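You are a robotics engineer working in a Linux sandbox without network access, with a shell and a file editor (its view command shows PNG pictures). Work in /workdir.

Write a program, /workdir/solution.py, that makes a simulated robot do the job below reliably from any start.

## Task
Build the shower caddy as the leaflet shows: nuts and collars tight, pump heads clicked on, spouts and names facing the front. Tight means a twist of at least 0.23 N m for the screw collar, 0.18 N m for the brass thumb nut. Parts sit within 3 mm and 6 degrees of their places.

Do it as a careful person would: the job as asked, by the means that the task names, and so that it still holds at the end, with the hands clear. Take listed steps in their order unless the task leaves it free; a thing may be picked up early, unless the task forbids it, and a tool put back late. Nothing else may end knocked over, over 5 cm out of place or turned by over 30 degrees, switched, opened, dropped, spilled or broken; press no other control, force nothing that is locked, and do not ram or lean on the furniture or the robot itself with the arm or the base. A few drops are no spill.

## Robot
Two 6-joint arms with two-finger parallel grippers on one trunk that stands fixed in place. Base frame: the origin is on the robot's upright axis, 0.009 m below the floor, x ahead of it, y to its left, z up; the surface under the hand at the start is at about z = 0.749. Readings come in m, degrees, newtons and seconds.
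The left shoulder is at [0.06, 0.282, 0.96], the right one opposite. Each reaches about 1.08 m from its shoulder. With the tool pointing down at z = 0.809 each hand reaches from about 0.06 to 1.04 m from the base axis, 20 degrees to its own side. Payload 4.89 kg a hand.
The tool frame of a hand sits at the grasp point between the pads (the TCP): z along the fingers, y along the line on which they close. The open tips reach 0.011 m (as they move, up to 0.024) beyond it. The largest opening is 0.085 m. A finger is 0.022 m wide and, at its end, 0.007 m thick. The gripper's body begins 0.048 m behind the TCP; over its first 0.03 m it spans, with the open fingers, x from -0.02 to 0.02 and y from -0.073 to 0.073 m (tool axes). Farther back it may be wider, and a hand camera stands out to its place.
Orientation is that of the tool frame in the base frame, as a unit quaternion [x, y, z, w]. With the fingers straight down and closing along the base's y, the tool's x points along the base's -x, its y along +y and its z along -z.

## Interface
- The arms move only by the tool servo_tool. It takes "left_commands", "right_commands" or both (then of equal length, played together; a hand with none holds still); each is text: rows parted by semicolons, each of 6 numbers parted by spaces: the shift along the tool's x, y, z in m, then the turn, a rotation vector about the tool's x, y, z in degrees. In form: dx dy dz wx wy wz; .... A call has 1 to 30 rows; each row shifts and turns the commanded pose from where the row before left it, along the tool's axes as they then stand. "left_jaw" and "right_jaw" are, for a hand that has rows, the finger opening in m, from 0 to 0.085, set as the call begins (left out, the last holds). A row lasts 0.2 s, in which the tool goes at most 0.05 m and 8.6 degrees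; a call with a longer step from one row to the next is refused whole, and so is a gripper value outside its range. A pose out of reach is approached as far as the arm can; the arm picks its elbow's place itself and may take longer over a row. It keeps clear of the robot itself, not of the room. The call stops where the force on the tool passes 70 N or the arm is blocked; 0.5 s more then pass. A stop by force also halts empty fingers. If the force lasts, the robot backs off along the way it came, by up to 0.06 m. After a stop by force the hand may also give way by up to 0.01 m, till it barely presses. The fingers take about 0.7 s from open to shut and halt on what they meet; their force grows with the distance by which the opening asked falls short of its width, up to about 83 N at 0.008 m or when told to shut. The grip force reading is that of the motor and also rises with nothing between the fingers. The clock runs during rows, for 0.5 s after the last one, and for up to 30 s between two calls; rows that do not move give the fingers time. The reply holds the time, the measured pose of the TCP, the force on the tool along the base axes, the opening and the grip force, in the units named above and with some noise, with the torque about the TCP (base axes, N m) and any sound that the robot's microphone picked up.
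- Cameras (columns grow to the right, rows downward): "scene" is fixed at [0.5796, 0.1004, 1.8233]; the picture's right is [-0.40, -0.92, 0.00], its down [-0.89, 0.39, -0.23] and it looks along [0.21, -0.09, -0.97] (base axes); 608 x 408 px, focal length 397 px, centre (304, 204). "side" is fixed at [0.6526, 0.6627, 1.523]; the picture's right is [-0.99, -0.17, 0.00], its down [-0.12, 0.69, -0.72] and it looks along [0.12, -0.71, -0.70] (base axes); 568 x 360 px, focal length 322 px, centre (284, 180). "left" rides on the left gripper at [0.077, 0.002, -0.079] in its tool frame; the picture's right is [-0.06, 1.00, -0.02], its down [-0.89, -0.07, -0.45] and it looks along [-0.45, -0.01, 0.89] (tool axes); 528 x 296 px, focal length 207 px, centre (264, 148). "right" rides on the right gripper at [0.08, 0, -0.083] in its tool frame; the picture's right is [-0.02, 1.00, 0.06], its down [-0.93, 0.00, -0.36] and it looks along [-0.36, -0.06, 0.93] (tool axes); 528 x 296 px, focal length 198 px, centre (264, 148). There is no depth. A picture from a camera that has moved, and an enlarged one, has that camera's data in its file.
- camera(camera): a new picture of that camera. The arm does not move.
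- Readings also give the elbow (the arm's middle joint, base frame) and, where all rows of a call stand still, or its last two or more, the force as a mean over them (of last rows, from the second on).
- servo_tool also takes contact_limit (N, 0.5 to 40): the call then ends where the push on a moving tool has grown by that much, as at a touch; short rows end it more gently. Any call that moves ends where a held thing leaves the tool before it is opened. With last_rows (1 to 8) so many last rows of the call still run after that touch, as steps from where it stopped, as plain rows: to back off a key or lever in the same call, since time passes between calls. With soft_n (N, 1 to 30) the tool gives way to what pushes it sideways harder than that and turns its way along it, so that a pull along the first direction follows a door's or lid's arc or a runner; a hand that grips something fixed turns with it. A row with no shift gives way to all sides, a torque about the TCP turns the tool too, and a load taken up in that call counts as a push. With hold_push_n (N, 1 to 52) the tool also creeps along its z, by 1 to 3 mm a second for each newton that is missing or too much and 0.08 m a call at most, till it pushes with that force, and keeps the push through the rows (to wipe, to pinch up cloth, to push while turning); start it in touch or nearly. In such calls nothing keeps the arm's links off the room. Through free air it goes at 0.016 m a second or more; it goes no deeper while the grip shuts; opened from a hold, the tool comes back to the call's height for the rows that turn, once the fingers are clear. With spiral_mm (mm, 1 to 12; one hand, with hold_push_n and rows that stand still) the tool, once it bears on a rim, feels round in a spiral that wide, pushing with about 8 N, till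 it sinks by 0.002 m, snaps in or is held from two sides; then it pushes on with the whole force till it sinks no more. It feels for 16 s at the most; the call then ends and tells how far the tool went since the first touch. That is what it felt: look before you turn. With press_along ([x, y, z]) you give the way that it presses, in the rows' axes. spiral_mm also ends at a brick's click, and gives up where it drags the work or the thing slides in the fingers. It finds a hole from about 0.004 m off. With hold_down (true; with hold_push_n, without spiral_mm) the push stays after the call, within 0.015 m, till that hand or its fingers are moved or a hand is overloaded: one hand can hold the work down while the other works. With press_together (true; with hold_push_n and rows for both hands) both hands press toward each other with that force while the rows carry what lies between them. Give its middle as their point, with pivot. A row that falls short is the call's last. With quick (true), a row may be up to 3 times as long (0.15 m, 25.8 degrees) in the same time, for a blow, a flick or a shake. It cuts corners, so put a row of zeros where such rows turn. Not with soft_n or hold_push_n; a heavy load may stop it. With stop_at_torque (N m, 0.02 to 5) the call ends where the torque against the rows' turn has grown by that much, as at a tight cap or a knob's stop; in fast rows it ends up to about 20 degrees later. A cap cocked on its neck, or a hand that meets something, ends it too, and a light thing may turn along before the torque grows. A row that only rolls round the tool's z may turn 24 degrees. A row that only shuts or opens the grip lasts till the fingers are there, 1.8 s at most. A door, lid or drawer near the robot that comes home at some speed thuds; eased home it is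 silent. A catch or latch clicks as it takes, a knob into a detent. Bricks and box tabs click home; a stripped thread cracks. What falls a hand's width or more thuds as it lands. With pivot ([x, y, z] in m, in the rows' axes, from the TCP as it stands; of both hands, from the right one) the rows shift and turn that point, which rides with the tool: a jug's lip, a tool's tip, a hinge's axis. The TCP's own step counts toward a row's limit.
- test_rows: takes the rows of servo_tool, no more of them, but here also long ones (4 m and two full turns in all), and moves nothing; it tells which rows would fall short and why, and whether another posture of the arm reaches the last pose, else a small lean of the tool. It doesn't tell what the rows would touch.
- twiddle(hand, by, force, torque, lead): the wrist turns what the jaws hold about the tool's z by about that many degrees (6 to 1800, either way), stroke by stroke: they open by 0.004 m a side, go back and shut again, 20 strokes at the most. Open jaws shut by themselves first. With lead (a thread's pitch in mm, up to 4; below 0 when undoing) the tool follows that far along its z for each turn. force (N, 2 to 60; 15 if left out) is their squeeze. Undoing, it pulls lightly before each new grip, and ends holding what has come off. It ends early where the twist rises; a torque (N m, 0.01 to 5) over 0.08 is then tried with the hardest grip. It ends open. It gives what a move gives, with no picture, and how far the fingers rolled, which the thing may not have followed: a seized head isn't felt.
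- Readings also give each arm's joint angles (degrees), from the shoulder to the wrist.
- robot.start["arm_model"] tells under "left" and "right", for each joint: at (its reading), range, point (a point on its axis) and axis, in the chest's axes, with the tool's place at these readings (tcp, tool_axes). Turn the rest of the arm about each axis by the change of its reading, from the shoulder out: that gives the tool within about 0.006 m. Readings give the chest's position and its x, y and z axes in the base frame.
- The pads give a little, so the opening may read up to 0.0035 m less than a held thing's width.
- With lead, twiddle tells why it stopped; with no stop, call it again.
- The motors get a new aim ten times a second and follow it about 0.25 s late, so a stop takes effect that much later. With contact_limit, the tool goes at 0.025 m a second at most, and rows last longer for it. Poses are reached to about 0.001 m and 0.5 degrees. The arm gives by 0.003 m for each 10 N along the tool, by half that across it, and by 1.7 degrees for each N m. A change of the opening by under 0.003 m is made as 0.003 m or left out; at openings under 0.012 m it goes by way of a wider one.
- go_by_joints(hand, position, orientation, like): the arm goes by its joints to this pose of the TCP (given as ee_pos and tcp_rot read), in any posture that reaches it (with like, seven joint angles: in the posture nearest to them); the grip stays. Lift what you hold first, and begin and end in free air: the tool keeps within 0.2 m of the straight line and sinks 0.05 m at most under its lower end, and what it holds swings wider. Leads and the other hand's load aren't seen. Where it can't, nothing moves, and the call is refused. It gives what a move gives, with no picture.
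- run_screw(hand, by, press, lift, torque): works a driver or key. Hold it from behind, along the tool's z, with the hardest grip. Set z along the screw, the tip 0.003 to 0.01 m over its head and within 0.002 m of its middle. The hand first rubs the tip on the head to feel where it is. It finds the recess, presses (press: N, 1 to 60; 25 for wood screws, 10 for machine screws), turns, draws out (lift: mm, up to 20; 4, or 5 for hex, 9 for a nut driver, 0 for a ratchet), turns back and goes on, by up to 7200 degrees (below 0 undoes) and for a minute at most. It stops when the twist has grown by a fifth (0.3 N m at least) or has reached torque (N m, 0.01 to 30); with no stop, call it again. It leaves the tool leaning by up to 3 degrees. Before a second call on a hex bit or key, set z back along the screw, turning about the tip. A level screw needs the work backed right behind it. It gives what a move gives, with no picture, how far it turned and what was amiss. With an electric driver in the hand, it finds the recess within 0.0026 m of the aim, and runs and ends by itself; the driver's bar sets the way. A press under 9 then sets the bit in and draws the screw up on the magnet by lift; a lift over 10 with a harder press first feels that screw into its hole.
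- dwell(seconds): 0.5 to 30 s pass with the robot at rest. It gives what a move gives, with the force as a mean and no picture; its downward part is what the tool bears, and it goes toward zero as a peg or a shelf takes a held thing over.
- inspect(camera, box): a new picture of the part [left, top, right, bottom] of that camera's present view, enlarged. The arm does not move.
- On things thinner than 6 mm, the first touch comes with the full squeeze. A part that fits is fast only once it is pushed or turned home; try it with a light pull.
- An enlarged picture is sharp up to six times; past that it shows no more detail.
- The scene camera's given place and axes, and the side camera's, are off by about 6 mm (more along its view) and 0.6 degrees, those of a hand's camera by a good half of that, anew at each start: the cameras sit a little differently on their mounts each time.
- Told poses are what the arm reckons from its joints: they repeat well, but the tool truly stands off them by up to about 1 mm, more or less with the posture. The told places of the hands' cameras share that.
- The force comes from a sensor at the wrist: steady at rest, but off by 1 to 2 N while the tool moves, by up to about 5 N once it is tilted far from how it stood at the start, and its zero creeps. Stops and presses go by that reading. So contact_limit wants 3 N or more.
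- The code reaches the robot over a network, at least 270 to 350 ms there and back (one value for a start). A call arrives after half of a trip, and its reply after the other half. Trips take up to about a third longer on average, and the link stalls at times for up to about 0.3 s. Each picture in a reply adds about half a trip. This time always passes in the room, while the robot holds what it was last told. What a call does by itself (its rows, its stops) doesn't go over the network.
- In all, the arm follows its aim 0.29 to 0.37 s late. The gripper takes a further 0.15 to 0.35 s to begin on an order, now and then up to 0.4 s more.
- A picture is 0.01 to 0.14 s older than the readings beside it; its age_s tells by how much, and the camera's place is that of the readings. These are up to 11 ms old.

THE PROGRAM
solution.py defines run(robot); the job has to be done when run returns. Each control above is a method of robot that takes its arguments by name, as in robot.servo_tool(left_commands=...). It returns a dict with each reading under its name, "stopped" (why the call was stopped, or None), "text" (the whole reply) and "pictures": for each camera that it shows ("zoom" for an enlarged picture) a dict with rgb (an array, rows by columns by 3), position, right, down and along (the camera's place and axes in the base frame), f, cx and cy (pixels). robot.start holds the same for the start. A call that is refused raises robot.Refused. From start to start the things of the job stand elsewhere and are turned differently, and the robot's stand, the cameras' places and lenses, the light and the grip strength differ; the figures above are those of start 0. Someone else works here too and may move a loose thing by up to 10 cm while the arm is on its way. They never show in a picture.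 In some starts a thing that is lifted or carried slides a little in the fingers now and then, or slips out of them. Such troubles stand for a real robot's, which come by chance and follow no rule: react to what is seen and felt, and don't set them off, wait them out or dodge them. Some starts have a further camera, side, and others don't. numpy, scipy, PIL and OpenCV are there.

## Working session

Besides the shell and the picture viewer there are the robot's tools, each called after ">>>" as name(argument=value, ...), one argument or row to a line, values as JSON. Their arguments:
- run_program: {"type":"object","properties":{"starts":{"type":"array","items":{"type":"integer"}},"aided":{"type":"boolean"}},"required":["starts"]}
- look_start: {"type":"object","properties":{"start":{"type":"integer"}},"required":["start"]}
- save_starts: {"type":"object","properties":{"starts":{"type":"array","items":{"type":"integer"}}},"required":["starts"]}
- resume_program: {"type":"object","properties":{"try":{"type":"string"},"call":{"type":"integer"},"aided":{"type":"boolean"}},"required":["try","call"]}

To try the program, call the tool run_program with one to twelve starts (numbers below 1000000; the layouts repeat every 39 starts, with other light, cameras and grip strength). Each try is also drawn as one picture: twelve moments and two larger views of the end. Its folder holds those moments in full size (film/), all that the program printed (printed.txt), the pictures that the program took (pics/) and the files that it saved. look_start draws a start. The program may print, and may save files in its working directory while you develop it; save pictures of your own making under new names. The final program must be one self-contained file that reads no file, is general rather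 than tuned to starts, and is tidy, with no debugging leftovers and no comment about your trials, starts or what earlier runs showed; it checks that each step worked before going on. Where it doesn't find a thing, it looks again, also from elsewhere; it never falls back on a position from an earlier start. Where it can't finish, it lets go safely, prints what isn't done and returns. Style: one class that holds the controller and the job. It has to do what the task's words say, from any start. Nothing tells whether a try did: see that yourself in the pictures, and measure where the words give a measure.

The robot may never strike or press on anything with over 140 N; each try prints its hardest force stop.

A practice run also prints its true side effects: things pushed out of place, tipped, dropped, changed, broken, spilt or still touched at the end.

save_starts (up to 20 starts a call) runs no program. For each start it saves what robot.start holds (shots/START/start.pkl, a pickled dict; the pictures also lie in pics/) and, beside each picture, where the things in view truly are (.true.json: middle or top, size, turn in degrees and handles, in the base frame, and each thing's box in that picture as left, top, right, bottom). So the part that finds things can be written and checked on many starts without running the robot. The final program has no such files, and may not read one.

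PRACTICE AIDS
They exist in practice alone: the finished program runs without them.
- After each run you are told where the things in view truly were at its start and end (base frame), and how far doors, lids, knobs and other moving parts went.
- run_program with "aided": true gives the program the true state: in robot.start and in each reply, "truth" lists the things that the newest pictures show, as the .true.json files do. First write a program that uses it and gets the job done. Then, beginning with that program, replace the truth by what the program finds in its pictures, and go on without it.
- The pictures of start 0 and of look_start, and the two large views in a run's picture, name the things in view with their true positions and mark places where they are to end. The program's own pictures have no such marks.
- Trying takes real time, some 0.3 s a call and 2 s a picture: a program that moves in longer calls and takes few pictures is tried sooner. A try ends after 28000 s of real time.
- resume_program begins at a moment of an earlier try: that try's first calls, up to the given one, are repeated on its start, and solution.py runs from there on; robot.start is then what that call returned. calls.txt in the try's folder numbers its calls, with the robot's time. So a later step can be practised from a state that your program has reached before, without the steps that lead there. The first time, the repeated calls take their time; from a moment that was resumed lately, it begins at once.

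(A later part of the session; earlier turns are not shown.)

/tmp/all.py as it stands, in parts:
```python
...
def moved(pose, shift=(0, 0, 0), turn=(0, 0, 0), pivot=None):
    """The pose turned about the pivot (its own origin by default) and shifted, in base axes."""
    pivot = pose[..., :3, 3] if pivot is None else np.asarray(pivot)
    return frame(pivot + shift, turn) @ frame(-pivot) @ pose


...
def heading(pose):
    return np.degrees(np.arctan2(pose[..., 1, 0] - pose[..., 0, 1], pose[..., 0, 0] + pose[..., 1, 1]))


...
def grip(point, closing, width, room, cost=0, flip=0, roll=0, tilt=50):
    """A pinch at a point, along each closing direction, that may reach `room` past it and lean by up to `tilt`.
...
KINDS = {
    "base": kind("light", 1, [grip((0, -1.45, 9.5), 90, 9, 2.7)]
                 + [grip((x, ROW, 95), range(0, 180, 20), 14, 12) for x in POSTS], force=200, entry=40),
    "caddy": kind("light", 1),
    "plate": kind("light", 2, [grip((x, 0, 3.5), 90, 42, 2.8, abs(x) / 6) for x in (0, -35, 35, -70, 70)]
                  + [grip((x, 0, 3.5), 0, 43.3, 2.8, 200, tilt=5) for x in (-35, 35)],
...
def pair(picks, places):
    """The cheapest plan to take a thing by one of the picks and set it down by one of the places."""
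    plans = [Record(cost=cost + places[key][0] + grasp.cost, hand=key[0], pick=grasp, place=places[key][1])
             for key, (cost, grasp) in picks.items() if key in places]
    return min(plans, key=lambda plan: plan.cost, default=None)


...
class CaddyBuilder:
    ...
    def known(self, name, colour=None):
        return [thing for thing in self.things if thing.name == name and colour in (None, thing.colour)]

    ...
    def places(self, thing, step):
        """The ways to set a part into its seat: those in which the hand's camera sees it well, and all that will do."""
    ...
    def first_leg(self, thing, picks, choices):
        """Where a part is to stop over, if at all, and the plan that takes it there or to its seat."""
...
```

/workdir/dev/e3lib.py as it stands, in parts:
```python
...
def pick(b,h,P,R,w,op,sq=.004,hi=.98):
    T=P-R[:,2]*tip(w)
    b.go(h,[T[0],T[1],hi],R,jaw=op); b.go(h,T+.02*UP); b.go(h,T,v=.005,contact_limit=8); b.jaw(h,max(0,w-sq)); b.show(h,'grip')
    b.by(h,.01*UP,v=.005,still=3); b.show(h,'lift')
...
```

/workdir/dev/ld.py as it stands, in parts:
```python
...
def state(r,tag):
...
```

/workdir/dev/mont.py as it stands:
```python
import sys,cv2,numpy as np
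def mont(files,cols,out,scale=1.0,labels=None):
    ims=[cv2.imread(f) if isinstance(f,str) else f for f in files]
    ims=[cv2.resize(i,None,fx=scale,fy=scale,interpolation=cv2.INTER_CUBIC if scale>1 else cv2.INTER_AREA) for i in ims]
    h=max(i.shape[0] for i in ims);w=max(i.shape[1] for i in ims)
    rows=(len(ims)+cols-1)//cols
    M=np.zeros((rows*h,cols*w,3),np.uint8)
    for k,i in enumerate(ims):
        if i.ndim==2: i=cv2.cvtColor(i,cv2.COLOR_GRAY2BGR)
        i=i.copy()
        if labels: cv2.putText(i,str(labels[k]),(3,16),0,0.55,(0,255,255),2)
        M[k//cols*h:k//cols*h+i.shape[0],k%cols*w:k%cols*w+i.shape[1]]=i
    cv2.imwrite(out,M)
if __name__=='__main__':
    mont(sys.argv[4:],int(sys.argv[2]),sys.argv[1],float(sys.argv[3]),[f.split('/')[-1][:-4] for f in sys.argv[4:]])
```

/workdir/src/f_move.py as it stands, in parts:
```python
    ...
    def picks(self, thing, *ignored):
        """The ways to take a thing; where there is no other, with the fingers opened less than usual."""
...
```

>>> run_program(
  starts=[247,248,249,250,251,252,253,254],
)

```text
start 247: the program ran to its end; ended at 1311 s after 608 calls; force stops 0; side effects: none; picture: runs/065_start247/film.png
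truly, at the start (base frame, m): caddy base middle [0.851, 0.048, 0.794], turned -78.0 degrees; green caddy bottle middle [1.013, 0.277, 0.791], turned -112.0 degrees; dip tube pump middle [0.893, -0.187, 0.808], turned -120.0 degrees; green name plate middle [0.771, -0.186, 0.751], turned -107.0 degrees; orange caddy bottle middle [0.7, 0.531, 0.791], turned 166.0 degrees; dip tube pump middle [0.888, -0.239, 0.808], turned 23.0 degrees; orange name plate middle [0.748, -0.261, 0.751], turned 73.0 degrees; pink caddy bottle middle [1.018, 0.474, 0.791], turned -61.0 degrees; dip tube pump middle [0.883, -0.29, 0.808], turned -87.0 degrees; pink name plate middle [0.725, -0.336, 0.751], turned -107.0 degrees; lock plate middle [0.689, 0.027, 0.747], turned -91.0 degrees; white drip tray middle [0.604, 0.062, 0.741], turned 96.0 degrees; screw collar middle [0.831, 0.349, 0.74], turned -135.0 degrees; pump head middle [0.645, -0.163, 0.742], turned -19.0 degrees; screw collar middle [0.77, 0.312, 0.74], turned -95.0 degrees; pump head middle [0.685, 0.231, 0.742], turned -116.0 degrees
truly, at the end (base frame, m): caddy base middle [0.813, 0.022, 0.794], turned -98.0 degrees; green caddy bottle middle [0.848, 0.083, 0.797], turned -99.0 degrees; green name plate middle [0.768, 0.095, 0.752], turned -98.0 degrees; orange caddy bottle middle [0.838, 0.018, 0.797], turned 172.0 degrees; dip tube pump middle [0.838, 0.019, 0.823], turned 34.0 degrees; orange name plate middle [0.758, 0.03, 0.752], turned -98.0 degrees; pink caddy bottle middle [0.829, -0.048, 0.797], turned -100.0 degrees; dip tube pump middle [0.829, -0.047, 0.823], turned -60.0 degrees; pink name plate middle [0.748, -0.036, 0.752], turned -98.0 degrees; lock plate middle [0.838, 0.018, 0.835], turned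 -98.0 degrees; white drip tray middle [0.789, 0.025, 0.748], turned 82.0 degrees; screw collar middle [0.838, 0.018, 0.854], turned -161.0 degrees; pump head middle [0.814, -0.046, 0.889], turned -97.0 degrees; screw collar middle [0.829, -0.048, 0.854], turned -132.0 degrees; pump head middle [0.823, 0.021, 0.889], turned -99.0 degrees; screw collar middle [0.848, 0.083, 0.854], turned -100.0 degrees
The caddy is built.

start 248: the program ran to its end; ended at 1624 s after 778 calls; force stops 0; side effects: none; picture: runs/065_start248/film.png
truly, at the start (base frame, m): caddy base middle [0.904, 0.024, 0.797], turned -105.0 degrees; green caddy bottle middle [0.952, 0.21, 0.794], turned 34.0 degrees; dip tube pump middle [0.856, -0.203, 0.812], turned 101.0 degrees; green name plate middle [0.745, -0.393, 0.752], turned 79.0 degrees; orange caddy bottle middle [0.954, 0.366, 0.794], turned -143.0 degrees; dip tube pump middle [0.852, -0.258, 0.812], turned 150.0 degrees; orange name plate middle [0.76, -0.31, 0.752], turned -101.0 degrees; pink caddy bottle middle [0.744, 0.472, 0.794], turned -85.0 degrees; dip tube pump middle [0.846, -0.313, 0.812], turned -140.0 degrees; pink name plate middle [0.775, -0.228, 0.752], turned -101.0 degrees; lock plate middle [0.77, 0.037, 0.747], turned 84.0 degrees; white drip tray middle [0.685, -0.024, 0.74], turned 88.0 degrees; screw collar middle [0.676, 0.159, 0.739], turned -52.0 degrees; pump head middle [0.823, 0.214, 0.741], turned 60.0 degrees; screw collar middle [0.652, 0.249, 0.739], turned 26.0 degrees; pump head middle [0.742, 0.356, 0.741], turned -90.0 degrees
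truly, at the end (base frame, m): caddy base middle [0.903, 0.024, 0.797], turned -105.0 degrees; green caddy bottle middle [0.948, 0.086, 0.801], turned -15.0 degrees; dip tube pump middle [0.948, 0.086, 0.828], turned 122.0 degrees; green name plate middle [0.864, 0.108, 0.753], turned -105.0 degrees; orange caddy bottle middle [0.93, 0.018, 0.801], turned 165.0 degrees; dip tube pump middle [0.93, 0.018, 0.828], turned 175.0 degrees; orange name plate middle [0.846, 0.039, 0.753], turned -105.0 degrees; pink caddy bottle middle [0.912, -0.051, 0.801], turned -103.0 degrees; dip tube pump middle [0.912, -0.051, 0.828], turned -69.0 degrees; pink name plate middle [0.828, -0.028, 0.753], turned -105.0 degrees; lock plate middle [0.93, 0.017, 0.842], turned 75.0 degrees; white drip tray middle [0.878, 0.031, 0.748], turned 76.0 degrees; screw collar middle [0.93, 0.018, 0.861], turned 28.0 degrees; pump head middle [0.897, -0.047, 0.9], turned -104.0 degrees; screw collar middle [0.948, 0.086, 0.861], turned 90.0 degrees; pump head middle [0.914, 0.022, 0.899], turned -104.0 degrees
Mishap: the bottle does not go in
The caddy is built.

start 249: the program ran to its end; ended at 1425 s after 651 calls; force stops 0; side effects: none; picture: runs/065_start249/film.png
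truly, at the start (base frame, m): caddy base middle [0.878, -0.048, 0.81], turned -103.0 degrees; green caddy bottle middle [0.832, 0.295, 0.806], turned 115.0 degrees; dip tube pump middle [0.859, -0.294, 0.824], turned 126.0 degrees; green name plate middle [0.77, -0.301, 0.766], turned -113.0 degrees; orange caddy bottle middle [0.849, 0.171, 0.806], turned -128.0 degrees; dip tube pump middle [0.883, -0.341, 0.824], turned -177.0 degrees; orange name plate middle [0.709, -0.45, 0.766], turned 68.0 degrees; pink caddy bottle middle [0.896, 0.376, 0.806], turned -107.0 degrees; dip tube pump middle [0.907, -0.389, 0.824], turned 177.0 degrees; pink name plate middle [0.74, -0.376, 0.766], turned 68.0 degrees; lock plate middle [0.73, -0.017, 0.763], turned 100.0 degrees; white drip tray middle [0.646, -0.001, 0.755], turned -86.0 degrees; screw collar middle [0.691, 0.307, 0.754], turned 16.0 degrees; pump head middle [0.682, 0.2, 0.756], turned -83.0 degrees; screw collar middle [0.749, 0.263, 0.754], turned 98.0 degrees; pump head middle [0.766, 0.212, 0.756], turned -111.0 degrees
truly, at the end (base frame, m): caddy base middle [0.852, -0.057, 0.81], turned -84.0 degrees; green caddy bottle middle [0.872, 0.013, 0.813], turned 95.0 degrees; dip tube pump middle [0.872, 0.013, 0.84], turned 160.0 degrees; green name plate middle [0.789, 0.005, 0.767], turned -84.0 degrees; orange caddy bottle middle [0.879, -0.054, 0.813], turned -84.0 degrees; dip tube pump middle [0.878, -0.055, 0.84], turned -168.0 degrees; orange name plate middle [0.796, -0.063, 0.767], turned -84.0 degrees; pink caddy bottle middle [0.886, -0.122, 0.813], turned -176.0 degrees; dip tube pump middle [0.887, -0.122, 0.84], turned -146.0 degrees; pink name plate middle [0.803, -0.13, 0.767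], turned -84.0 degrees; lock plate middle [0.88, -0.053, 0.852], turned 96.0 degrees; white drip tray middle [0.829, -0.06, 0.762], turned -84.0 degrees; screw collar middle [0.879, -0.054, 0.871], turned -155.0 degrees; pump head middle [0.871, -0.124, 0.907], turned -84.0 degrees; screw collar middle [0.886, -0.122, 0.871], turned -68.0 degrees; pump head middle [0.863, -0.056, 0.907], turned -84.0 degrees
Mishap: the pump has slipped out of the fingers
The caddy is built.

start 250: the program ran to its end; ended at 1389 s after 602 calls; force stops 0; side effects: none; picture: runs/065_start250/film.png
truly, at the start (base frame, m): caddy base middle [0.892, 0.145, 0.805], turned -89.0 degrees; green caddy bottle middle [0.754, 0.608, 0.801], turned 31.0 degrees; dip tube pump middle [0.925, -0.152, 0.821], turned 25.0 degrees; green name plate middle [0.835, -0.103, 0.756], turned -96.0 degrees; orange caddy bottle middle [0.88, 0.529, 0.801], turned 6.0 degrees; dip tube pump middle [0.94, -0.209, 0.821], turned 2.0 degrees; orange name plate middle [0.826, -0.192, 0.756], turned 84.0 degrees; pink caddy bottle middle [0.9, 0.428, 0.801], turned -58.0 degrees; dip tube pump middle [0.955, -0.266, 0.821], turned -146.0 degrees; pink name plate middle [0.816, -0.281, 0.756], turned -96.0 degrees; lock plate middle [0.737, 0.1, 0.75], turned -78.0 degrees; white drip tray middle [0.663, 0.095, 0.744], turned -81.0 degrees; screw collar middle [0.748, -0.139, 0.743], turned -106.0 degrees; pump head middle [0.781, 0.449, 0.745], turned 23.0 degrees; screw collar middle [0.701, 0.278, 0.743], turned 108.0 degrees; pump head middle [0.749, 0.326, 0.745], turned 119.0 degrees
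truly, at the end (base frame, m): caddy base middle [0.868, 0.12, 0.805], turned -83.0 degrees; green caddy bottle middle [0.889, 0.198, 0.809], turned 6.0 degrees; dip tube pump middle [0.889, 0.198, 0.838], turned 54.0 degrees; green name plate middle [0.796, 0.187, 0.757], turned -83.0 degrees; orange caddy bottle middle [0.897, 0.124, 0.809], turned 7.0 degrees; dip tube pump middle [0.898, 0.123, 0.838], turned 21.0 degrees; orange name plate middle [0.805, 0.112, 0.757], turned -83.0 degrees; pink caddy bottle middle [0.907, 0.048, 0.809], turned -82.0 degrees; dip tube pump middle [0.907, 0.048, 0.838], turned -120.0 degrees; pink name plate middle [0.814, 0.037, 0.757], turned -83.0 degrees; lock plate middle [0.898, 0.124, 0.852], turned -83.0 degrees; white drip tray middle [0.842, 0.116, 0.752], turned -83.0 degrees; screw collar middle [0.907, 0.048, 0.874], turned -158.0 degrees; pump head middle [0.872, 0.196, 0.914], turned -83.0 degrees; screw collar middle [0.897, 0.124, 0.873], turned -49.0 degrees; pump head middle [0.89, 0.046, 0.914], turned -83.0 degrees
The caddy is built.

start 251: the program ran to its end; ended at 1673 s after 770 calls; force stops 0; side effects: none; picture: runs/065_start251/film.png
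truly, at the start (base frame, m): caddy base middle [0.904, 0.088, 0.804], turned -99.0 degrees; green caddy bottle middle [0.835, 0.319, 0.801], turned -68.0 degrees; dip tube pump middle [0.913, -0.215, 0.818], turned 110.0 degrees; green name plate middle [0.822, -0.176, 0.76], turned -80.0 degrees; orange caddy bottle middle [0.976, 0.42, 0.801], turned -116.0 degrees; dip tube pump middle [0.941, -0.261, 0.818], turned -83.0 degrees; orange name plate middle [0.836, -0.255, 0.76], turned 100.0 degrees; pink caddy bottle middle [0.928, 0.332, 0.801], turned 89.0 degrees; dip tube pump middle [0.968, -0.307, 0.818], turned -10.0 degrees; pink name plate middle [0.849, -0.335, 0.76], turned -80.0 degrees; lock plate middle [0.778, 0.041, 0.757], turned 101.0 degrees; white drip tray middle [0.71, -0.068, 0.75], turned -84.0 degrees; screw collar middle [0.686, 0.142, 0.748], turned -61.0 degrees; pump head middle [0.74, 0.253, 0.75], turned -53.0 degrees; screw collar middle [0.844, 0.429, 0.748], turned -104.0 degrees; pump head middle [0.742, 0.317, 0.75], turned 17.0 degrees
truly, at the end (base frame, m): caddy base middle [0.902, 0.09, 0.804], turned -99.0 degrees; green caddy bottle middle [0.94, 0.153, 0.807], turned -100.0 degrees; dip tube pump middle [0.939, 0.153, 0.834], turned 169.0 degrees; green name plate middle [0.857, 0.166, 0.761], turned -99.0 degrees; orange caddy bottle middle [0.929, 0.086, 0.807], turned -100.0 degrees; dip tube pump middle [0.929, 0.086, 0.834], turned -14.0 degrees; orange name plate middle [0.846, 0.099, 0.761], turned -99.0 degrees; pink caddy bottle middle [0.918, 0.019, 0.807], turned 81.0 degrees; dip tube pump middle [0.918, 0.019, 0.834], turned 54.0 degrees; pink name plate middle [0.835, 0.032, 0.761], turned -99.0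 degrees; lock plate middle [0.93, 0.086, 0.847], turned 81.0 degrees; white drip tray middle [0.879, 0.096, 0.759], turned -99.0 degrees; screw collar middle [0.918, 0.019, 0.865], turned 111.0 degrees; pump head middle [0.902, 0.021, 0.901], turned -98.0 degrees; screw collar middle [0.94, 0.153, 0.865], turned 150.0 degrees; pump head middle [0.914, 0.088, 0.902], turned -98.0 degrees
Mishap: the collar has slipped out of the fingers
Mishap: the head is not where it should be
The caddy is built.

start 252: the program ran to its end; ended at 1481 s after 699 calls; force stops 0; side effects: none; picture: runs/065_start252/film.png
truly, at the start (base frame, m): caddy base middle [0.876, 0.13, 0.804], turned 97.0 degrees; green caddy bottle middle [0.824, 0.465, 0.801], turned -31.0 degrees; dip tube pump middle [0.919, -0.108, 0.818], turned 28.0 degrees; green name plate middle [0.861, -0.29, 0.763], turned -82.0 degrees; orange caddy bottle middle [0.818, 0.32, 0.801], turned -41.0 degrees; dip tube pump middle [0.918, -0.159, 0.818], turned -97.0 degrees; orange name plate middle [0.871, -0.367, 0.763], turned 98.0 degrees; pink caddy bottle middle [0.903, 0.341, 0.801], turned 42.0 degrees; dip tube pump middle [0.918, -0.21, 0.818], turned -103.0 degrees; pink name plate middle [0.85, -0.214, 0.763], turned -82.0 degrees; lock plate middle [0.711, 0.075, 0.759], turned 86.0 degrees; white drip tray middle [0.623, -0.009, 0.752], turned -92.0 degrees; screw collar middle [0.632, 0.283, 0.751], turned -45.0 degrees; pump head middle [0.742, 0.267, 0.753], turned 170.0 degrees; screw collar middle [0.719, 0.314, 0.751], turned -121.0 degrees; pump head middle [0.623, 0.344, 0.753], turned -83.0 degrees
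truly, at the end (base frame, m): caddy base middle [0.836, 0.099, 0.804], turned -83.0 degrees; green caddy bottle middle [0.854, 0.167, 0.808], turned 5.0 degrees; dip tube pump middle [0.854, 0.167, 0.833], turned 62.0 degrees; green name plate middle [0.775, 0.158, 0.764], turned -83.0 degrees; orange caddy bottle middle [0.862, 0.102, 0.808], turned 7.0 degrees; dip tube pump middle [0.862, 0.102, 0.833], turned -62.0 degrees; orange name plate middle [0.782, 0.094, 0.764], turned -83.0 degrees; pink caddy bottle middle [0.87, 0.038, 0.808], turned 7.0 degrees; dip tube pump middle [0.87, 0.038, 0.833], turned -82.0 degrees; pink name plate middle [0.789, 0.029, 0.764], turned -83.0 degrees; lock plate middle [0.862, 0.102, 0.845], turned 96.0 degrees; white drip tray middle [0.813, 0.097, 0.759], turned -84.0 degrees; screw collar middle [0.862, 0.102, 0.863], turned -60.0 degrees; pump head middle [0.855, 0.037, 0.898], turned -85.0 degrees; screw collar middle [0.854, 0.167, 0.863], turned -129.0 degrees; pump head middle [0.847, 0.1, 0.898], turned -83.0 degrees
Mishap: the pump has slipped out of the fingers
The caddy is built.

start 253: the program ran to its end; ended at 1381 s after 659 calls; force stops 0; side effects: none; picture: runs/065_start253/film.png
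truly, at the start (base frame, m): caddy base middle [0.872, 0.025, 0.82], turned -89.0 degrees; green caddy bottle middle [0.931, 0.511, 0.816], turned 13.0 degrees; dip tube pump middle [0.862, -0.208, 0.836], turned 78.0 degrees; green name plate middle [0.732, -0.156, 0.771], turned 80.0 degrees; orange caddy bottle middle [0.85, 0.3, 0.816], turned -176.0 degrees; dip tube pump middle [0.845, -0.265, 0.836], turned -30.0 degrees; orange name plate middle [0.718, -0.244, 0.771], turned -100.0 degrees; pink caddy bottle middle [0.841, 0.383, 0.816], turned -165.0 degrees; dip tube pump middle [0.829, -0.321, 0.836], turned -42.0 degrees; pink name plate middle [0.703, -0.332, 0.771], turned -100.0 degrees; lock plate middle [0.732, 0.065, 0.764], turned -87.0 degrees; white drip tray middle [0.639, -0.015, 0.759], turned 89.0 degrees; screw collar middle [0.653, -0.177, 0.758], turned -112.0 degrees; pump head middle [0.643, 0.251, 0.76], turned -94.0 degrees; screw collar middle [0.679, 0.449, 0.758], turned -77.0 degrees; pump head middle [0.622, 0.336, 0.76], turned -91.0 degrees
truly, at the end (base frame, m): caddy base middle [0.872, 0.023, 0.82], turned -89.0 degrees; green caddy bottle middle [0.9, 0.1, 0.823], turned 0.0 degrees; dip tube pump middle [0.9, 0.099, 0.853], turned 107.0 degrees; green name plate middle [0.808, 0.097, 0.772], turned -89.0 degrees; orange caddy bottle middle [0.902, 0.025, 0.823], turned -179.0 degrees; dip tube pump middle [0.901, 0.024, 0.853], turned -12.0 degrees; orange name plate middle [0.809, 0.022, 0.772], turned -88.0 degrees; pink caddy bottle middle [0.904, -0.051, 0.823], turned 180.0 degrees; dip tube pump middle [0.904, -0.051, 0.853], turned -13.0 degrees; pink name plate middle [0.811, -0.053, 0.772], turned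 -89.0 degrees; lock plate middle [0.902, 0.025, 0.867], turned 92.0 degrees; white drip tray middle [0.845, 0.023, 0.767], turned 91.0 degrees; screw collar middle [0.904, -0.051, 0.888], turned 5.0 degrees; pump head middle [0.887, -0.051, 0.928], turned -89.0 degrees; screw collar middle [0.9, 0.1, 0.888], turned 10.0 degrees; pump head middle [0.884, 0.024, 0.928], turned -88.0 degrees
Mishap: the collar was not gripped: it is not between the fingers
The caddy is built.

start 254: the program ran to its end; ended at 594 s after 320 calls; force stops 0; side effects: none; picture: runs/065_start254/film.png
truly, at the start (base frame, m): caddy base middle [0.903, -0.027, 0.8], turned -69.0 degrees; green caddy bottle middle [0.934, 0.282, 0.797], turned 122.0 degrees; dip tube pump middle [0.787, -0.27, 0.814], turned -42.0 degrees; green name plate middle [0.691, -0.332, 0.758], turned 88.0 degrees; orange caddy bottle middle [0.891, 0.214, 0.797], turned 103.0 degrees; dip tube pump middle [0.825, -0.304, 0.814], turned -128.0 degrees; orange name plate middle [0.693, -0.254, 0.758], turned 88.0 degrees; pink caddy bottle middle [0.751, 0.472, 0.797], turned 103.0 degrees; dip tube pump middle [0.863, -0.337, 0.814], turned 33.0 degrees; pink name plate middle [0.688, -0.409, 0.758], turned 88.0 degrees; lock plate middle [0.687, -0.078, 0.754], turned 94.0 degrees; white drip tray middle [0.622, 0.064, 0.748], turned -93.0 degrees; screw collar middle [0.797, 0.22, 0.746], turned -86.0 degrees; pump head middle [0.837, 0.338, 0.748], turned 36.0 degrees; screw collar middle [0.612, -0.216, 0.746], turned -101.0 degrees; pump head middle [0.726, 0.16, 0.748], turned -172.0 degrees
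truly, at the end (base frame, m): caddy base middle [0.826, -0.042, 0.8], turned -95.0 degrees; green caddy bottle middle [0.858, 0.02, 0.803], turned 85.0 degrees; dip tube pump middle [0.787, -0.27, 0.814], turned -42.0 degrees; green name plate middle [0.691, -0.332, 0.758], turned 88.0 degrees; orange caddy bottle middle [0.853, -0.045, 0.803], turned 85.0 degrees; dip tube pump middle [0.825, -0.304, 0.814], turned -128.0 degrees; orange name plate middle [0.693, -0.254, 0.758], turned 88.0 degrees; pink caddy bottle middle [0.847, -0.109, 0.803], turned 86.0 degrees; dip tube pump middle [0.863, -0.337, 0.814], turned 33.0 degrees; pink name plate middle [0.688, -0.409, 0.758], turned 88.0 degrees; lock plate middle [0.805, -0.068, 0.765], turned 88.0 degrees; white drip tray middle [0.802, -0.04, 0.754], turned -95.0 degrees; screw collar middle [0.797, 0.22, 0.746], turned -86.0 degrees; pump head middle [0.837, 0.338, 0.748], turned 36.0 degrees; screw collar middle [0.612, -0.216, 0.746], turned -101.0 degrees; pump head middle [0.726, 0.16, 0.748], turned -172.0 degrees
Mishap: the plate has slipped out of the fingers
Mishap: no hand can get at the plate
Mishap: no hand can get at the plate
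Mishap: no hand can get at the plate
Mishap: no hand can get at the plate
Mishap: no hand can get at the plate
Not done: plate, nut, nut, pump, pump, pump, collar, collar, collar, head, head, head, green name, orange name, pink name
```

```bash
cd /workdir/dev; grep -H "STRAIGHT" ../runs/065_*/log.txt | cut -c1-150; grep -v "   \. " ../runs/065_start254/log.txt | grep -n "" | sed -n '/STEP plate/,$p' | head -24 | cut -c1-190; grep -B3 -A1 "left the tool" ../runs/065_start254/log.txt | cut -c1-250
```

```text
43: 228.4 #117 == STEP plate None [  0.  28. 106.] real 348 cpu 48
44: 228.4 #117 HOVER plate light [687.6 -77.6 752.1] h94.2 t0.0 right tilt -5 closing 90 270 at [0.  0.  3.3] cost 8
45: 243.3 #122 fit plate light 0.95 [686.8 -77.2 751.6] h94.2 t0.0 moved [-0.8  0.4 -0.6] [0. 0. 0.] [122, 120]
46: 248.6 #124 feel False [-0.4 -0.1  0.3]
47: 248.6 #125 fit plate light 0.95 [687.1 -76.9 751.5] h94.2 t0.0 moved [ 0.4  0.3 -0. ] [0. 0. 0.] [125]
48: 253.8 #127 !!! insert RuntimeError('the plate has slipped out of the fingers')
49: 282.7 #161 FOLLOW [2.  1.1 0.1] [-0.   0.  -0.8]
50: 322.1 #165 EXAM plate [804.7 -67.4 764.1] h88.2 t0.3 -> plate 0.66 [804.9 -67.2 762.5] h88.3 t0.2 [165, 163]
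51: 322.1 #165 LOOK s=0.9313 z=740.5 missing []
52: 322.1 #165 == STEP plate None [  0.  28. 106.] real 472 cpu 90
53: 322.1 #165 !!! install RuntimeError('no hand can get at the plate')
54: 357.4 #199 FOLLOW [-1.  -0.1  0.2] [ 0.  -0.   0.6]
55: 381.5 #203 EXAM plate [804.7 -67.4 764.4] h88.2 t0.4 -> plate 0.69 [804.8 -67.4 763.4] h88.4 t0.3 [203, 201]
56: 381.5 #203 LOOK s=0.9313 z=740.5 missing []
57: 381.5 #203 == STEP plate None [  0.  28. 106.] real 549 cpu 114
58: 381.5 #203 !!! install RuntimeError('no hand can get at the plate')
59: 417.1 #237 FOLLOW [0.1 0.1 0.2] [ 0.  -0.  -0.1]
60: 456.6 #241 EXAM plate [804.6 -67.3 764.3] h88.2 t0.4 -> plate 0.67 [804.4 -67.4 764.1] h88.4 t0.2 [241, 239]
61: 456.6 #241 LOOK s=0.9313 z=740.5 missing []
62: 456.6 #241 == STEP plate None [  0.  28. 106.] real 663 cpu 165
63: 456.6 #241 !!! install RuntimeError('no hand can get at the plate')
64: 493.1 #275 FOLLOW [-0.2 -0.1  0.1] [ 0.  -0.   0.2]
65: 517.8 #279 EXAM plate [804.7 -67.6 764. ] h88.2 t0.5 -> plate 0.68 [804.8 -67.2 763.3] h88.3 t0.3 [279, 277]
66: 517.8 #279 LOOK s=0.9313 z=740.5 missing []
 248.6 #124 feel False [-0.4 -0.1  0.3]
 248.6 #125 fit plate light 0.95 [687.1 -76.9 751.5] h94.2 t0.0 moved [ 0.4  0.3 -0. ] [0. 0. 0.] [125]
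 250.7 #126   . r 1 right=0.0271 [686.5 -79.1 776.4] F [-0.6  0.4  1.4] T 0.04 -0.05 0.05 gap 39.4 40 e86 s-78
 253.8 #127   . r 12 [847.9 -56.6 902. ] F [-0.1 -0.2  0.2] T 0.01 -0.03 0.01 gap 26.9 0 e39 s-73 heard: thud stopped in row 10 (right hand): the held thing left the tool; the commanded pose is now the measured one
 253.8 #127 !!! insert RuntimeError('the plate has slipped out of the fingers')
```

```bash
cd /workdir/dev; ./ov.sh 2 0.8 065_254:163,165; cat ../src/d_plan.py
```

```text
# ---------------------------------------------------------------- reach and room

CELL, MAP_CORNER, MAP_SIZE = 1.5, np.array([400, -900]), (640, 1200)
FULL_SPAN, FULL_SPIN, FULL_LEAN = 806, 170, 52
STILL, DOWN = np.eye(4), about(Y, 180)
HAND_SKIN = skin(HAND_SHAPE, 16)


def cells(points):
    index = np.clip((points[..., :2] - MAP_CORNER) / CELL + 0.5, 0, np.array(MAP_SIZE) - 1).astype(int)
    return index[..., 0], index[..., 1]


def ground_plan(corners):
    return ((corners[:, :2] - MAP_CORNER) / CELL)[:, ::-1]


def widened(chart, margin):
    size = 2 * round(margin / CELL) + 1
    return cv2.dilate(chart, cv2.getStructuringElement(cv2.MORPH_ELLIPSE, (size, size)))


def narrowed(mask, margin):
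    return 1 - widened(1 - mask, margin)


def relief(floor, things):
    """The height map of these things on the floor."""
    chart = floor.copy()
    for corners in sorted((apply(thing.pose, hull) for thing in things for hull in thing.hulls),
                          key=lambda corners: corners[:, 2].max()):
        fill(chart, [ground_plan(corners)], float(corners[:, 2].max()))
    for tray in (thing for thing in things if thing.name == "tray"):
        inside = apply(tray.pose, hulls(abs(tray.shape))[1])
        fill(chart, [ground_plan(inside)], float(inside[:, 2].min()))
    return np.maximum(chart, floor)


def underside(shape):
    """Points over the bottom and the sides of a shape."""
    x, y, a, b, z, _, r, _, _ = shape[0]
    grid = np.mgrid[-a:a + 0.1:16, -b:b + 0.1:16, :1].reshape(3, -1).T
    return np.vstack([grid + (x, y, z), skin(shape, 16)])


def headroom(chart, points):
    """How far the lowest of each set of points lies above a height map."""
    return (points[..., 2] - chart[cells(points)]).min(-1, initial=999)


def posture(hand, tools):
    """For tool poses: the arm's span, the last joint's angle, the way out from the shoulder, the arm's underside."""
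    side = HANDS[hand]
    shoulder = np.array([60, 420 * side, 960])
    wrist = tools[..., :3, 3] - 242 * tools[..., :3, 2] - shoulder
    swing = np.arctan2(wrist[..., 1], wrist[..., 0]) + side * np.arcsin(134 / np.maximum(length(wrist[..., :2]), 134))
    outward = np.stack([np.cos(swing), np.sin(swing), 0 * swing], -1)
    across = np.cross(Z, outward)
    link = unit(np.cross(tools[..., :3, 2], across))
    forearm = wrist - 100 * link + 134 * side * across
    spin = np.degrees(np.arctan2((link * tools[..., :3, 1]).sum(-1), -(link * tools[..., :3, 0]).sum(-1)))
    underside = [share * forearm - side * aside * across - 52 * Z
                 for share in (1.04, 1, 0.95, 0.89, 0.83, 0.77) for aside in range(-50, 180 if share > 0.9 else 50, 45)]
    return Record(span=length(forearm), spin=spin, outward=outward, underside=shoulder + np.stack(underside, -2))


def grasps(thing, scale):
    """All tool poses, in the thing's frame, that pinch it. Those of one family differ only by its symmetry."""
    found, outside = [], skin(thing.shape, 16)
    for hold in thing.kind.grips:
        closing, tilt = (grid.ravel() for grid in np.meshgrid(np.r_[hold.closing, hold.closing + 180], hold.tilts))
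        fingers = finger_shape(hold.width * scale + 2)
        sin, cos = abs(np.sin(np.radians(tilt))), np.cos(np.radians(tilt))
        aside = np.maximum(11 - hold.room * scale / (2 * sin + 1e-9), 0)
        depth = (hold.room * scale - (11 - aside) * sin) / cos
        on_pad = np.c_[-np.sign(tilt) * aside, 0 * tilt, tip(hold.width * scale) - depth]
        poses = (frame(hold.point * scale, hold.roll * Y) @ about(Z, closing - 90) @ about(Y, 180 + hold.flip + tilt)
                 @ frame(-on_pad))
        blinding = np.maximum(75 - distance(abs(thing.shape), apply(poses, CAMERA)), 0)
        costs = hold.cost + 0.5 * abs(tilt) + 2 * blinding
        found += [Record(pose=pose, hold=hold, point=hold.point * scale, width=hold.width * scale, closing=turn,
                         tilt=slant, cost=cost,
                         family=(*np.round(back[:3, 3], 1), slant + hold.flip, turn % (360 // thing.kind.sides)))
                  for pose, back, turn, slant, cost in zip(poses, inverse(poses), closing, tilt, costs)
                  if distance(HAND_SHAPE, apply(back, outside)).min() > 6
                  and (hold.flip % 180 == 0 or distance(fingers, apply(back, outside)).min() > 0)]
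    return found


def strain(hand, tools, opening, charts, lift):
    """A cost for each tool pose, for reach and for tight quarters; infinite where the hand cannot get there."""
    low, high = posture(hand, tools), posture(hand, moved(tools, lift * Z))
    span = np.maximum(low.span, high.span)
    cost = np.maximum(span - 770, 0) / 3 + (low.spin / 60) ** 2 + 60 * abs(tools[:, 2, 1])
    cost[(span > FULL_SPAN) | (span < 300) | (abs(low.spin) > FULL_SPIN) | (lean(tools) > FULL_LEAN)] = np.inf
    live = np.isfinite(cost)
    fingers = apply(tools[live], skin(finger_shape(opening), 6))
    body = np.concatenate([apply(tools[live], HAND_SKIN), low.underside[live]], axis=1)
    for points, margin, room, price in ((fingers, 2, 0.3, np.inf), (fingers, 5, 0.3, 12), (fingers, 10, 0.3, 4),
                                        (body, 10, 6, np.inf), (body, 20, 16, 10)):
        cost[live] += np.where(headroom(charts[margin], points) < room, price, 0)
    return cost


def such(ways, test):
    """Those picks or places whose grasp passes a test."""
    return {key: (cost, grasp) for key, (cost, grasp) in ways.items() if test(grasp)}


def pair(picks, places):
    """The cheapest plan to take a thing by one of the picks and set it down by one of the places."""
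    plans = [Record(cost=cost + places[key][0] + grasp.cost, hand=key[0], pick=grasp, place=places[key][1])
             for key, (cost, grasp) in picks.items() if key in places]
    return min(plans, key=lambda plan: plan.cost, default=None)


def glide(hand, start, goal, shares):
    """Poses on the way between two poses; the hand turns the way round that its last joint allows."""
    ends = np.array([start, goal])
    headings = heading(ends @ DOWN)
    leans = turn_between(about(Z, headings) @ DOWN, ends)
    arms = posture(hand, ends)
    wanted = np.diff(np.degrees(np.arctan2(arms.outward[:, 1], arms.outward[:, 0])) - arms.spin)[0]
    twist = wanted + wrap(headings[1] - headings[0] - wanted)
    blend = np.c_[1 - shares, shares]
    return frame(blend @ ends[:, :3, 3], blend @ leans) @ about(Z, headings[0] + shares * twist) @ DOWN


def straight(start, goal, step=40.0, turn=7.5):
    """The poses, one for each row, that lead from the start to the goal."""
    shift, rotation = goal[:3, 3] - start[:3, 3], turn_between(start, goal)
    count = int(max(length(shift) / step, length(rotation) / turn)) + 1
    shares = np.arange(1, count + 1)[:, None] / count
    return list(moved(start, shares * shift, shares * rotation))


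def eased(start, goal):
    """As straight, but with a short first and last row."""
    shift, rotation = goal[:3, 3] - start[:3, 3], turn_between(start, goal)
    if length(shift) < 12:
        return straight(start, goal)
    share = min(8 / length(shift), 0.3)
    first, last = (moved(start, part * shift, part * rotation) for part in (share, 1 - share))
    return straight(start, first) + straight(first, last) + straight(last, goal)


def steps_along(poses):
    return list(inverse(np.array(poses[:-1])) @ np.array(poses[1:]))


def station(hand, point, turn, tilt):
    """A tool pose given for the left hand, mirrored for the right one."""
    return frame(np.multiply(point, (1, HANDS[hand], 1)), HANDS[hand] * turn * Z) @ about(Y, -tilt) @ DOWN


def reachable(hand, tools):
    """Tool poses drawn back toward the shoulder as far as they are out of reach."""
    arms = posture(hand, tools)
    return moved(tools, -np.maximum(arms.span - FULL_SPAN - 5, 0)[..., None] * arms.outward)


def route(hand, start, goal, room, via=()):
    """Poses that rise, cross by way of some points and stop over the goal. room(tools): how far each could sink."""
    corners = np.array([start[:3, 3], *via, goal[:3, 3]])
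    marks = np.cumsum([0, *length(np.diff(corners[:, :2], axis=0)) + 0.01])
    count = max(len(straight(start, goal)), int(marks[-1] / 40) + 1) + 1
    while length(turn_between(*np.swapaxes([glide(hand, start, goal, np.array([i, i + 1]) / count)
                                            for i in (0, count // 2, count - 1)], 0, 1))).max() > 7.5:
        count += 2
    shares = np.linspace(0, 1, 6 * count + 1)
    dense = glide(hand, start, goal, shares)
    dense[:, :2, 3] = np.transpose([np.interp(shares * marks[-1], marks, corners[:, i]) for i in (0, 1)])
    for _ in range(3):
        least = dense[:, 2, 3] - room(dense)
        least[[0, -1]] = np.maximum(least[[0, -1]], (start[2, 3], goal[2, 3]))
        least = ndimage.maximum_filter1d(least, 13)
        dense[:, 2, 3] = np.minimum(np.maximum.accumulate(least), np.maximum.accumulate(least[::-1])[::-1])
        if posture(hand, dense).span.max() < FULL_SPAN + 7:
            break
        dense = reachable(hand, dense)
    return dense[::6]
```

View /workdir/dev/view/a.png

```text
The path /workdir/dev/view/a.png does not exist. Please provide a valid path.
```

```bash
cd /workdir/dev; cat ov.sh; ls -la /workdir/view/a.png
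```

```text
#!/bin/bash
# ov.sh cols scale run:n,n,n run:n ...
c=$1; s=$2; shift 2; fs=()
for a in "$@"; do r=${a%%:*}; IFS=, read -ra ns <<< "${a##*:}"; for n in "${ns[@]}"; do fs+=(/workdir/runs/${r/_/_start}/ov/$(printf %04d $n).jpg); done; done
rm -f /workdir/view/a.png; python3 /workdir/dev/mont.py /workdir/view/a.png $c $s "${fs[@]}"
-rw-r--r-- 1 agent agent 518197 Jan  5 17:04 /workdir/view/a.png
```

View /workdir/view/a.png

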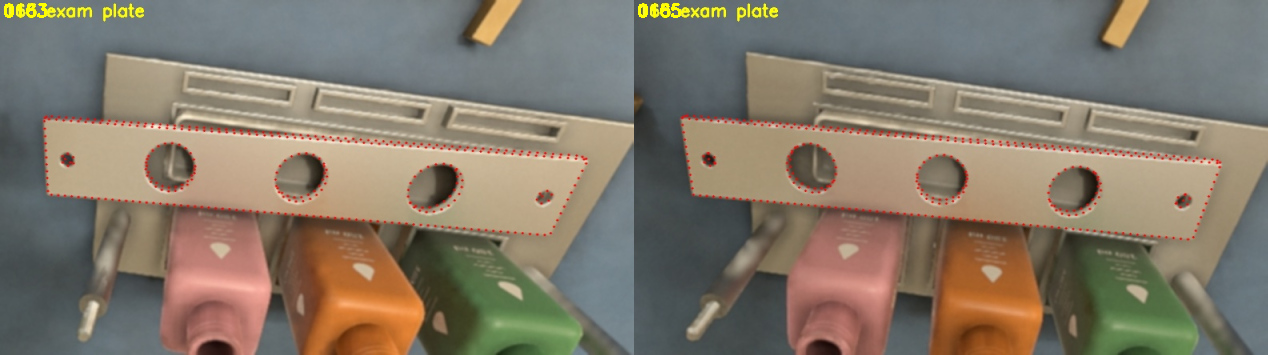

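```bash
cd /workdir/dev; grep -n "HAND_SHAPE =" -B12 -A22 ../src/*.py | cut -d- -f3- | sed -n 1,40p | cut -c1-130; grep -H "HOVER plate" ../runs/*/log.txt | grep -v "closing \(90\|270\)" | cut -c1-200; grep -H "EXAM plate" ../runs/0[3-9]*/log.txt | awk -F: '!s[$1]++' | cut -c9-140
```

```text
    """How far the fingertips reach beyond the TCP at this opening."""
    return np.sqrt(57 ** 2 - (opening / 2 - 5.5) ** 2) - 32.4


def finger_shape(opening):
    end, inner = tip(opening), opening / 2
    steps = [(11, 0, 7.5, 0, 37.5), (9, 7.5, 13, 6.5, 38), (14, 0, 20, 38, 43), (19, 0, 33, 43, 48 + end)]
    return np.array([piece for side in (1, -1) for a, y0, y1, near, far in steps
                     for piece in block(a, (y1 - y0) / 2, end - far, end - near, y=side * (inner + (y0 + y1) / 2))])


CAMERA = np.array([80, 0, -80])
48) + block(38, 38, -300, -72, r=38) + block(14, 20, -120, -83, x=-43)
                      + block(14, 14, -112, -81, x=82) + block(18, 7, -125, -100, x=55))
../runs/031_start1/log.txt:  22.8 #32 HOVER plate light [722.6  28.1 743.2] h94.0 t0.0 right tilt 0 closing 0 0 at [-34.7   0.    3.5] cost 200
../runs/031_start1/log.txt:  73.0 #41 HOVER plate light [722.5  27.5 743.6] h94.0 t0.0 right tilt 0 closing 0 0 at [-34.7   0.    3.5] cost 200
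../runs/031_start2/log.txt:  22.8 #32 HOVER plate light [653.2  53.2 745.8] h77.8 t0.0 left tilt 0 closing 0 0 at [-33.6   0.    3.4] cost 200
../runs/031_start2/log.txt:  72.6 #41 HOVER plate light [652.8  52.9 746.6] h77.8 t0.0 left tilt 0 closing 0 0 at [-33.6   0.    3.4] cost 200
../runs/031_start3/log.txt:  22.1 #32 HOVER plate light [ 667.8 -192.6  750.1] h95.1 t0.0 right tilt 0 closing 0 0 at [-32.5   0.    3.2] cost 200
../runs/031_start3/log.txt:  71.0 #41 HOVER plate light [ 668.4 -192.5  749.5] h95.0 t0.0 right tilt 0 closing 0 0 at [-32.5   0.    3.2] cost 200
../runs/031_start34/log.txt:  23.8 #32 HOVER plate light [716.6 -28.6 748.5] h70.6 t0.0 left tilt 0 closing 0 0 at [-33.1   0.    3.3] cost 200
../runs/031_start34/log.txt:  74.1 #41 HOVER plate light [715.7 -28.8 748.3] h70.6 t0.0 left tilt 0 closing 0 0 at [-33.1   0.    3.3] cost 200
../runs/032_start34/log.txt:  24.1 #32 HOVER plate light [716.5 -28.8 748.4] h70.6 t0.0 left tilt 0 closing 0 0 at [-33.1   0.    3.3] cost 200
../runs/032_start34/log.txt:  78.3 #45 HOVER plate light [684.  444.  735.9] h90.0 t0.0 left tilt 0 closing 0 0 at [-33.1   0.    3.3] cost 200
../runs/034_start94/log.txt: 661.8 #365 HOVER plate light [780.3 107.6 744.8] h97.2 t5.8 left tilt -5 closing 0 0 at [37.8  0.   3.8] cost 203
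../runs/036_start103/log.txt:2346.6 #1360 HOVER plate light [805.7  26.4 745.7] h90.5 t0.0 left tilt 0 closing 0 0 at [32.5  0.   3.3] cost 200
../runs/037_start104/log.txt: 515.7 #298 HOVER plate light [775.  -31.8 761.9] h83.4 t12.1 left tilt 0 closing 0 0 at [-35.2   0.    3.5] cost 201
030_start34/log.txt: 302.4 #164 EXAM plate [755.2 -25.6 735.6] h76.3 t2.2 -> plate 0.79 [756.1 -26.5 736.6] h76.3 t9.2 [164, 162]
034_start94/log.txt: 661.8 #365 EXAM plate [780.3 107.7 744.6] h97.2 t5.1 -> plate 0.85 [780.3 107.6 744.8] h97.2 t5.8 [365, 363]
034_start99/log.txt: 565.0 #249 EXAM plate [848.7  56.1 738.9] h98.0 t3.6 -> plate 0.97 [848.7  56.8 739.3] h98.0 t3.5 [249, 247]
036_start103/log.txt:2433.2 #1408 EXAM plate [712.2 126.4 732. ] h90.5 t0.6 -> plate 0.96 [712.3 125.4 731.8] h90.5 t0.2 [1408, 1406
036_start104/log.txt:3249.5 #1129 EXAM plate [785.8 -23.5 769.3] h82.3 t1.4 -> plate 0.69 [787.2 -28.1 766.1] h83.0 t5.1 [1129, 1127
036_start105/log.txt: 526.1 #268 EXAM plate [ 752.4 -121.1  739.4] h98.7 t0.2 -> plate 0.97 [ 752.5 -121.1  739. ] h98.5 t0.3 [268, 
036_start112/log.txt:1117.4 #618 EXAM plate [719.8 -30.2 750.6] h28.3 t8.2 -> plate 0.91 [719.9 -30.5 752.4] h28.4 t7.8 [618, 616]
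036_start118/log.txt:1254.7 #569 EXAM plate [758.3  -4.1 737.5] h105.3 t6.3 -> None [569, 567]
036_start133/log.txt:1266.5 #710 EXAM plate [693.1 125.3 734.4] h84.7 t0.6 -> plate 0.96 [693.7 124.7 734.6] h84.7 t0.4 [710, 708]
036_start138/log.txt:1164.1 #559 EXAM plate [854.6  85.2 745.7] h102.1 t4.0 -> None [559, 557]
037_start104/log.txt: 437.9 #252 EXAM plate [769.9 -32.9 760.7] h86.3 t6.9 -> plate 0.81 [771.  -33.2 760.6] h86.4 t11.5 [252, 250]
037_start118/log.txt: 567.6 #303 EXAM plate [758.   11.2 747.4] h139.1 t10.1 -> plate 0.88 [758.5  11.5 747.8] h139.1 t9.5 [303, 301
037_start133/log.txt: 821.3 #434 EXAM plate [673.4 107.9 734.5] h91.8 t0.3 -> plate 0.97 [674.2 107.2 734.2] h91.8 t0.4 [434, 432]
037_start141/log.txt: 472.2 #262 EXAM plate [819.1  -6.3 752. ] h101.2 t23.7 -> plate 0.80 [818.3  -5.9 750.7] h101.1 t16.4 [262, 26
047_start203/log.txt: 323.3 #170 EXAM plate [ 759.2 -141.3  742.7] h84.2 t0.7 -> plate 0.94 [ 758.6 -140.7  742.8] h84.2 t0.6 [170, 
064_start244/log.txt: 397.2 #211 EXAM plate [ 733.8 -140.1  744.5] h35.9 t6.2 -> plate 0.87 [ 733.2 -141.   745.3] h36.0 t6.7 [211, 
065_start254/log.txt: 322.1 #165 EXAM plate [804.7 -67.4 764.1] h88.2 t0.3 -> plate 0.66 [804.9 -67.2 762.5] h88.3 t0.2 [165, 163]
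```

```bash
cd /workdir/dev; cat > t65.py <<'EOF'
from ld import *
c=state('065_254','look0165'); t=c.known('plate')[0]; P=t.pose
base=list(KINDS['plate'].grips)
for name,g in (('now',base),('tilt30',base[:5]+[grip((x,0,3.5),0,43.3,2.8,200,tilt=30) for x in (-35,35)]),('tilt40',base[:5]+[grip((x,0,3.5),0,43.3,2.8,200,tilt=40) for x in (-35,35)])):
    KINDS['plate'].grips=g; c.grasps={}; out=[]
    for dx,turn in ((0,0),(3,0),(6,0),(-10,0),(-20,0),(-20,10),(-30,-15)):
        t.pose=moved(P,(dx,0,0),(0,0,turn)); p=c.picks(t); q=pair(p,p); out.append(q and (q.hand[0],int(q.pick.tilt),int(q.pick.closing),round(q.cost)))
    print(name,out)
t.pose=P; KINDS['plate'].grips=base[:5]+[grip((x,0,3.5),0,43.3,2.8,200,tilt=30) for x in (-35,35)]; c.grasps={}
s,p=c.first_leg(t,c.picks(t),c.places(t,c.steps[4])); print(s[:3,3],heading(s),p.hand,p.pick.tilt)
EOF
python3 t65.py; sed -n 162,190p ../src/f_move.py
```

```text
now [None, None, None, ('r', -5, 0, 223), ('r', 0, 0, 220), ('r', 0, 0, 220), ('r', -15, 90, 42)]
tilt30 [('r', -20, 0, 218), ('r', -25, 0, 221), ('r', -25, 0, 245), ('r', -10, 0, 205), ('r', -10, 0, 205), ('r', -10, 0, 205), ('r', -15, 90, 42)]
tilt40 [('r', -20, 0, 218), ('r', -25, 0, 221), ('r', -25, 0, 245), ('r', -10, 0, 205), ('r', -10, 0, 205), ('r', -10, 0, 205), ('r', -15, 90, 42)]
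[636.   192.   740.48] 89.99999999999999 left -20
    def clearings(self, thing, poses, near, planned=()):
        """Each of these poses over the origin, shifted to the nearest point where the table has room for the thing."""
        spots = np.mgrid[600:900:12, -600:601:12, :1].reshape(3, -1).T
        heights = relief(self.floor, [*self.others(thing), *planned]) - self.table
        low, tall, edge = (CELL * ndimage.distance_transform_edt(bare)
                           for bare in (heights < 1, heights < 60, heights > -1))
        lack = np.maximum(38 - np.min([low, tall - 45, 2.5 * edge], axis=0), 0)
        costs = [length(spots[:, :2] - near) + 30 * lack[cells(spots[:, None] + outline)].max(1)
                 for outline in apply(poses, skin(thing.shape, 16))]
        return list(moved(poses, spots[np.argmin(costs, axis=1)]))

    def stopover(self, thing, picks, places, planned=()):
        """A pose in which a thing can be put down to be taken anew and the plan that gets it there, if any."""
        poses = [thing.pose @ about(Z, 180)] if self.racked(thing, thing.pose) else []
        for rest in self.resting(thing, True):
            steady = apply(rest, thing.corners)[:, 2].min() < self.table + 1 and not 0.2 < abs(rest[2, 2]) < 0.99
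            turns = np.arange(0, 360 / (thing.kind.sides if abs(rest[2, 2]) > 0.99 else 1), 30)
            for y in (0, thing.pose[1, 3]) if steady else ():
                poses += self.clearings(thing, about(Z, turns) @ rest, (700, y), planned)
        charts = self.charts(thing, planned=planned)
        stops = [(pose, self.options(thing, pose, charts, self.APPROACH)) for pose in poses]
        for _ in range(3):
            legs = [(pose, pair(picks, there), pair(there, places)) for pose, there in stops]
            ways = [(first.cost + second.cost - 40 * self.racked(thing, pose) - 50 * pose[2, 2], pose, first)
                    for pose, first, second in legs if first and second]
            if ways:
                return min(ways, key=lambda way: way[0])[1:]
            places = {key: way for _, there in stops if pair(there, places) for key, way in there.items()}
        return None
```

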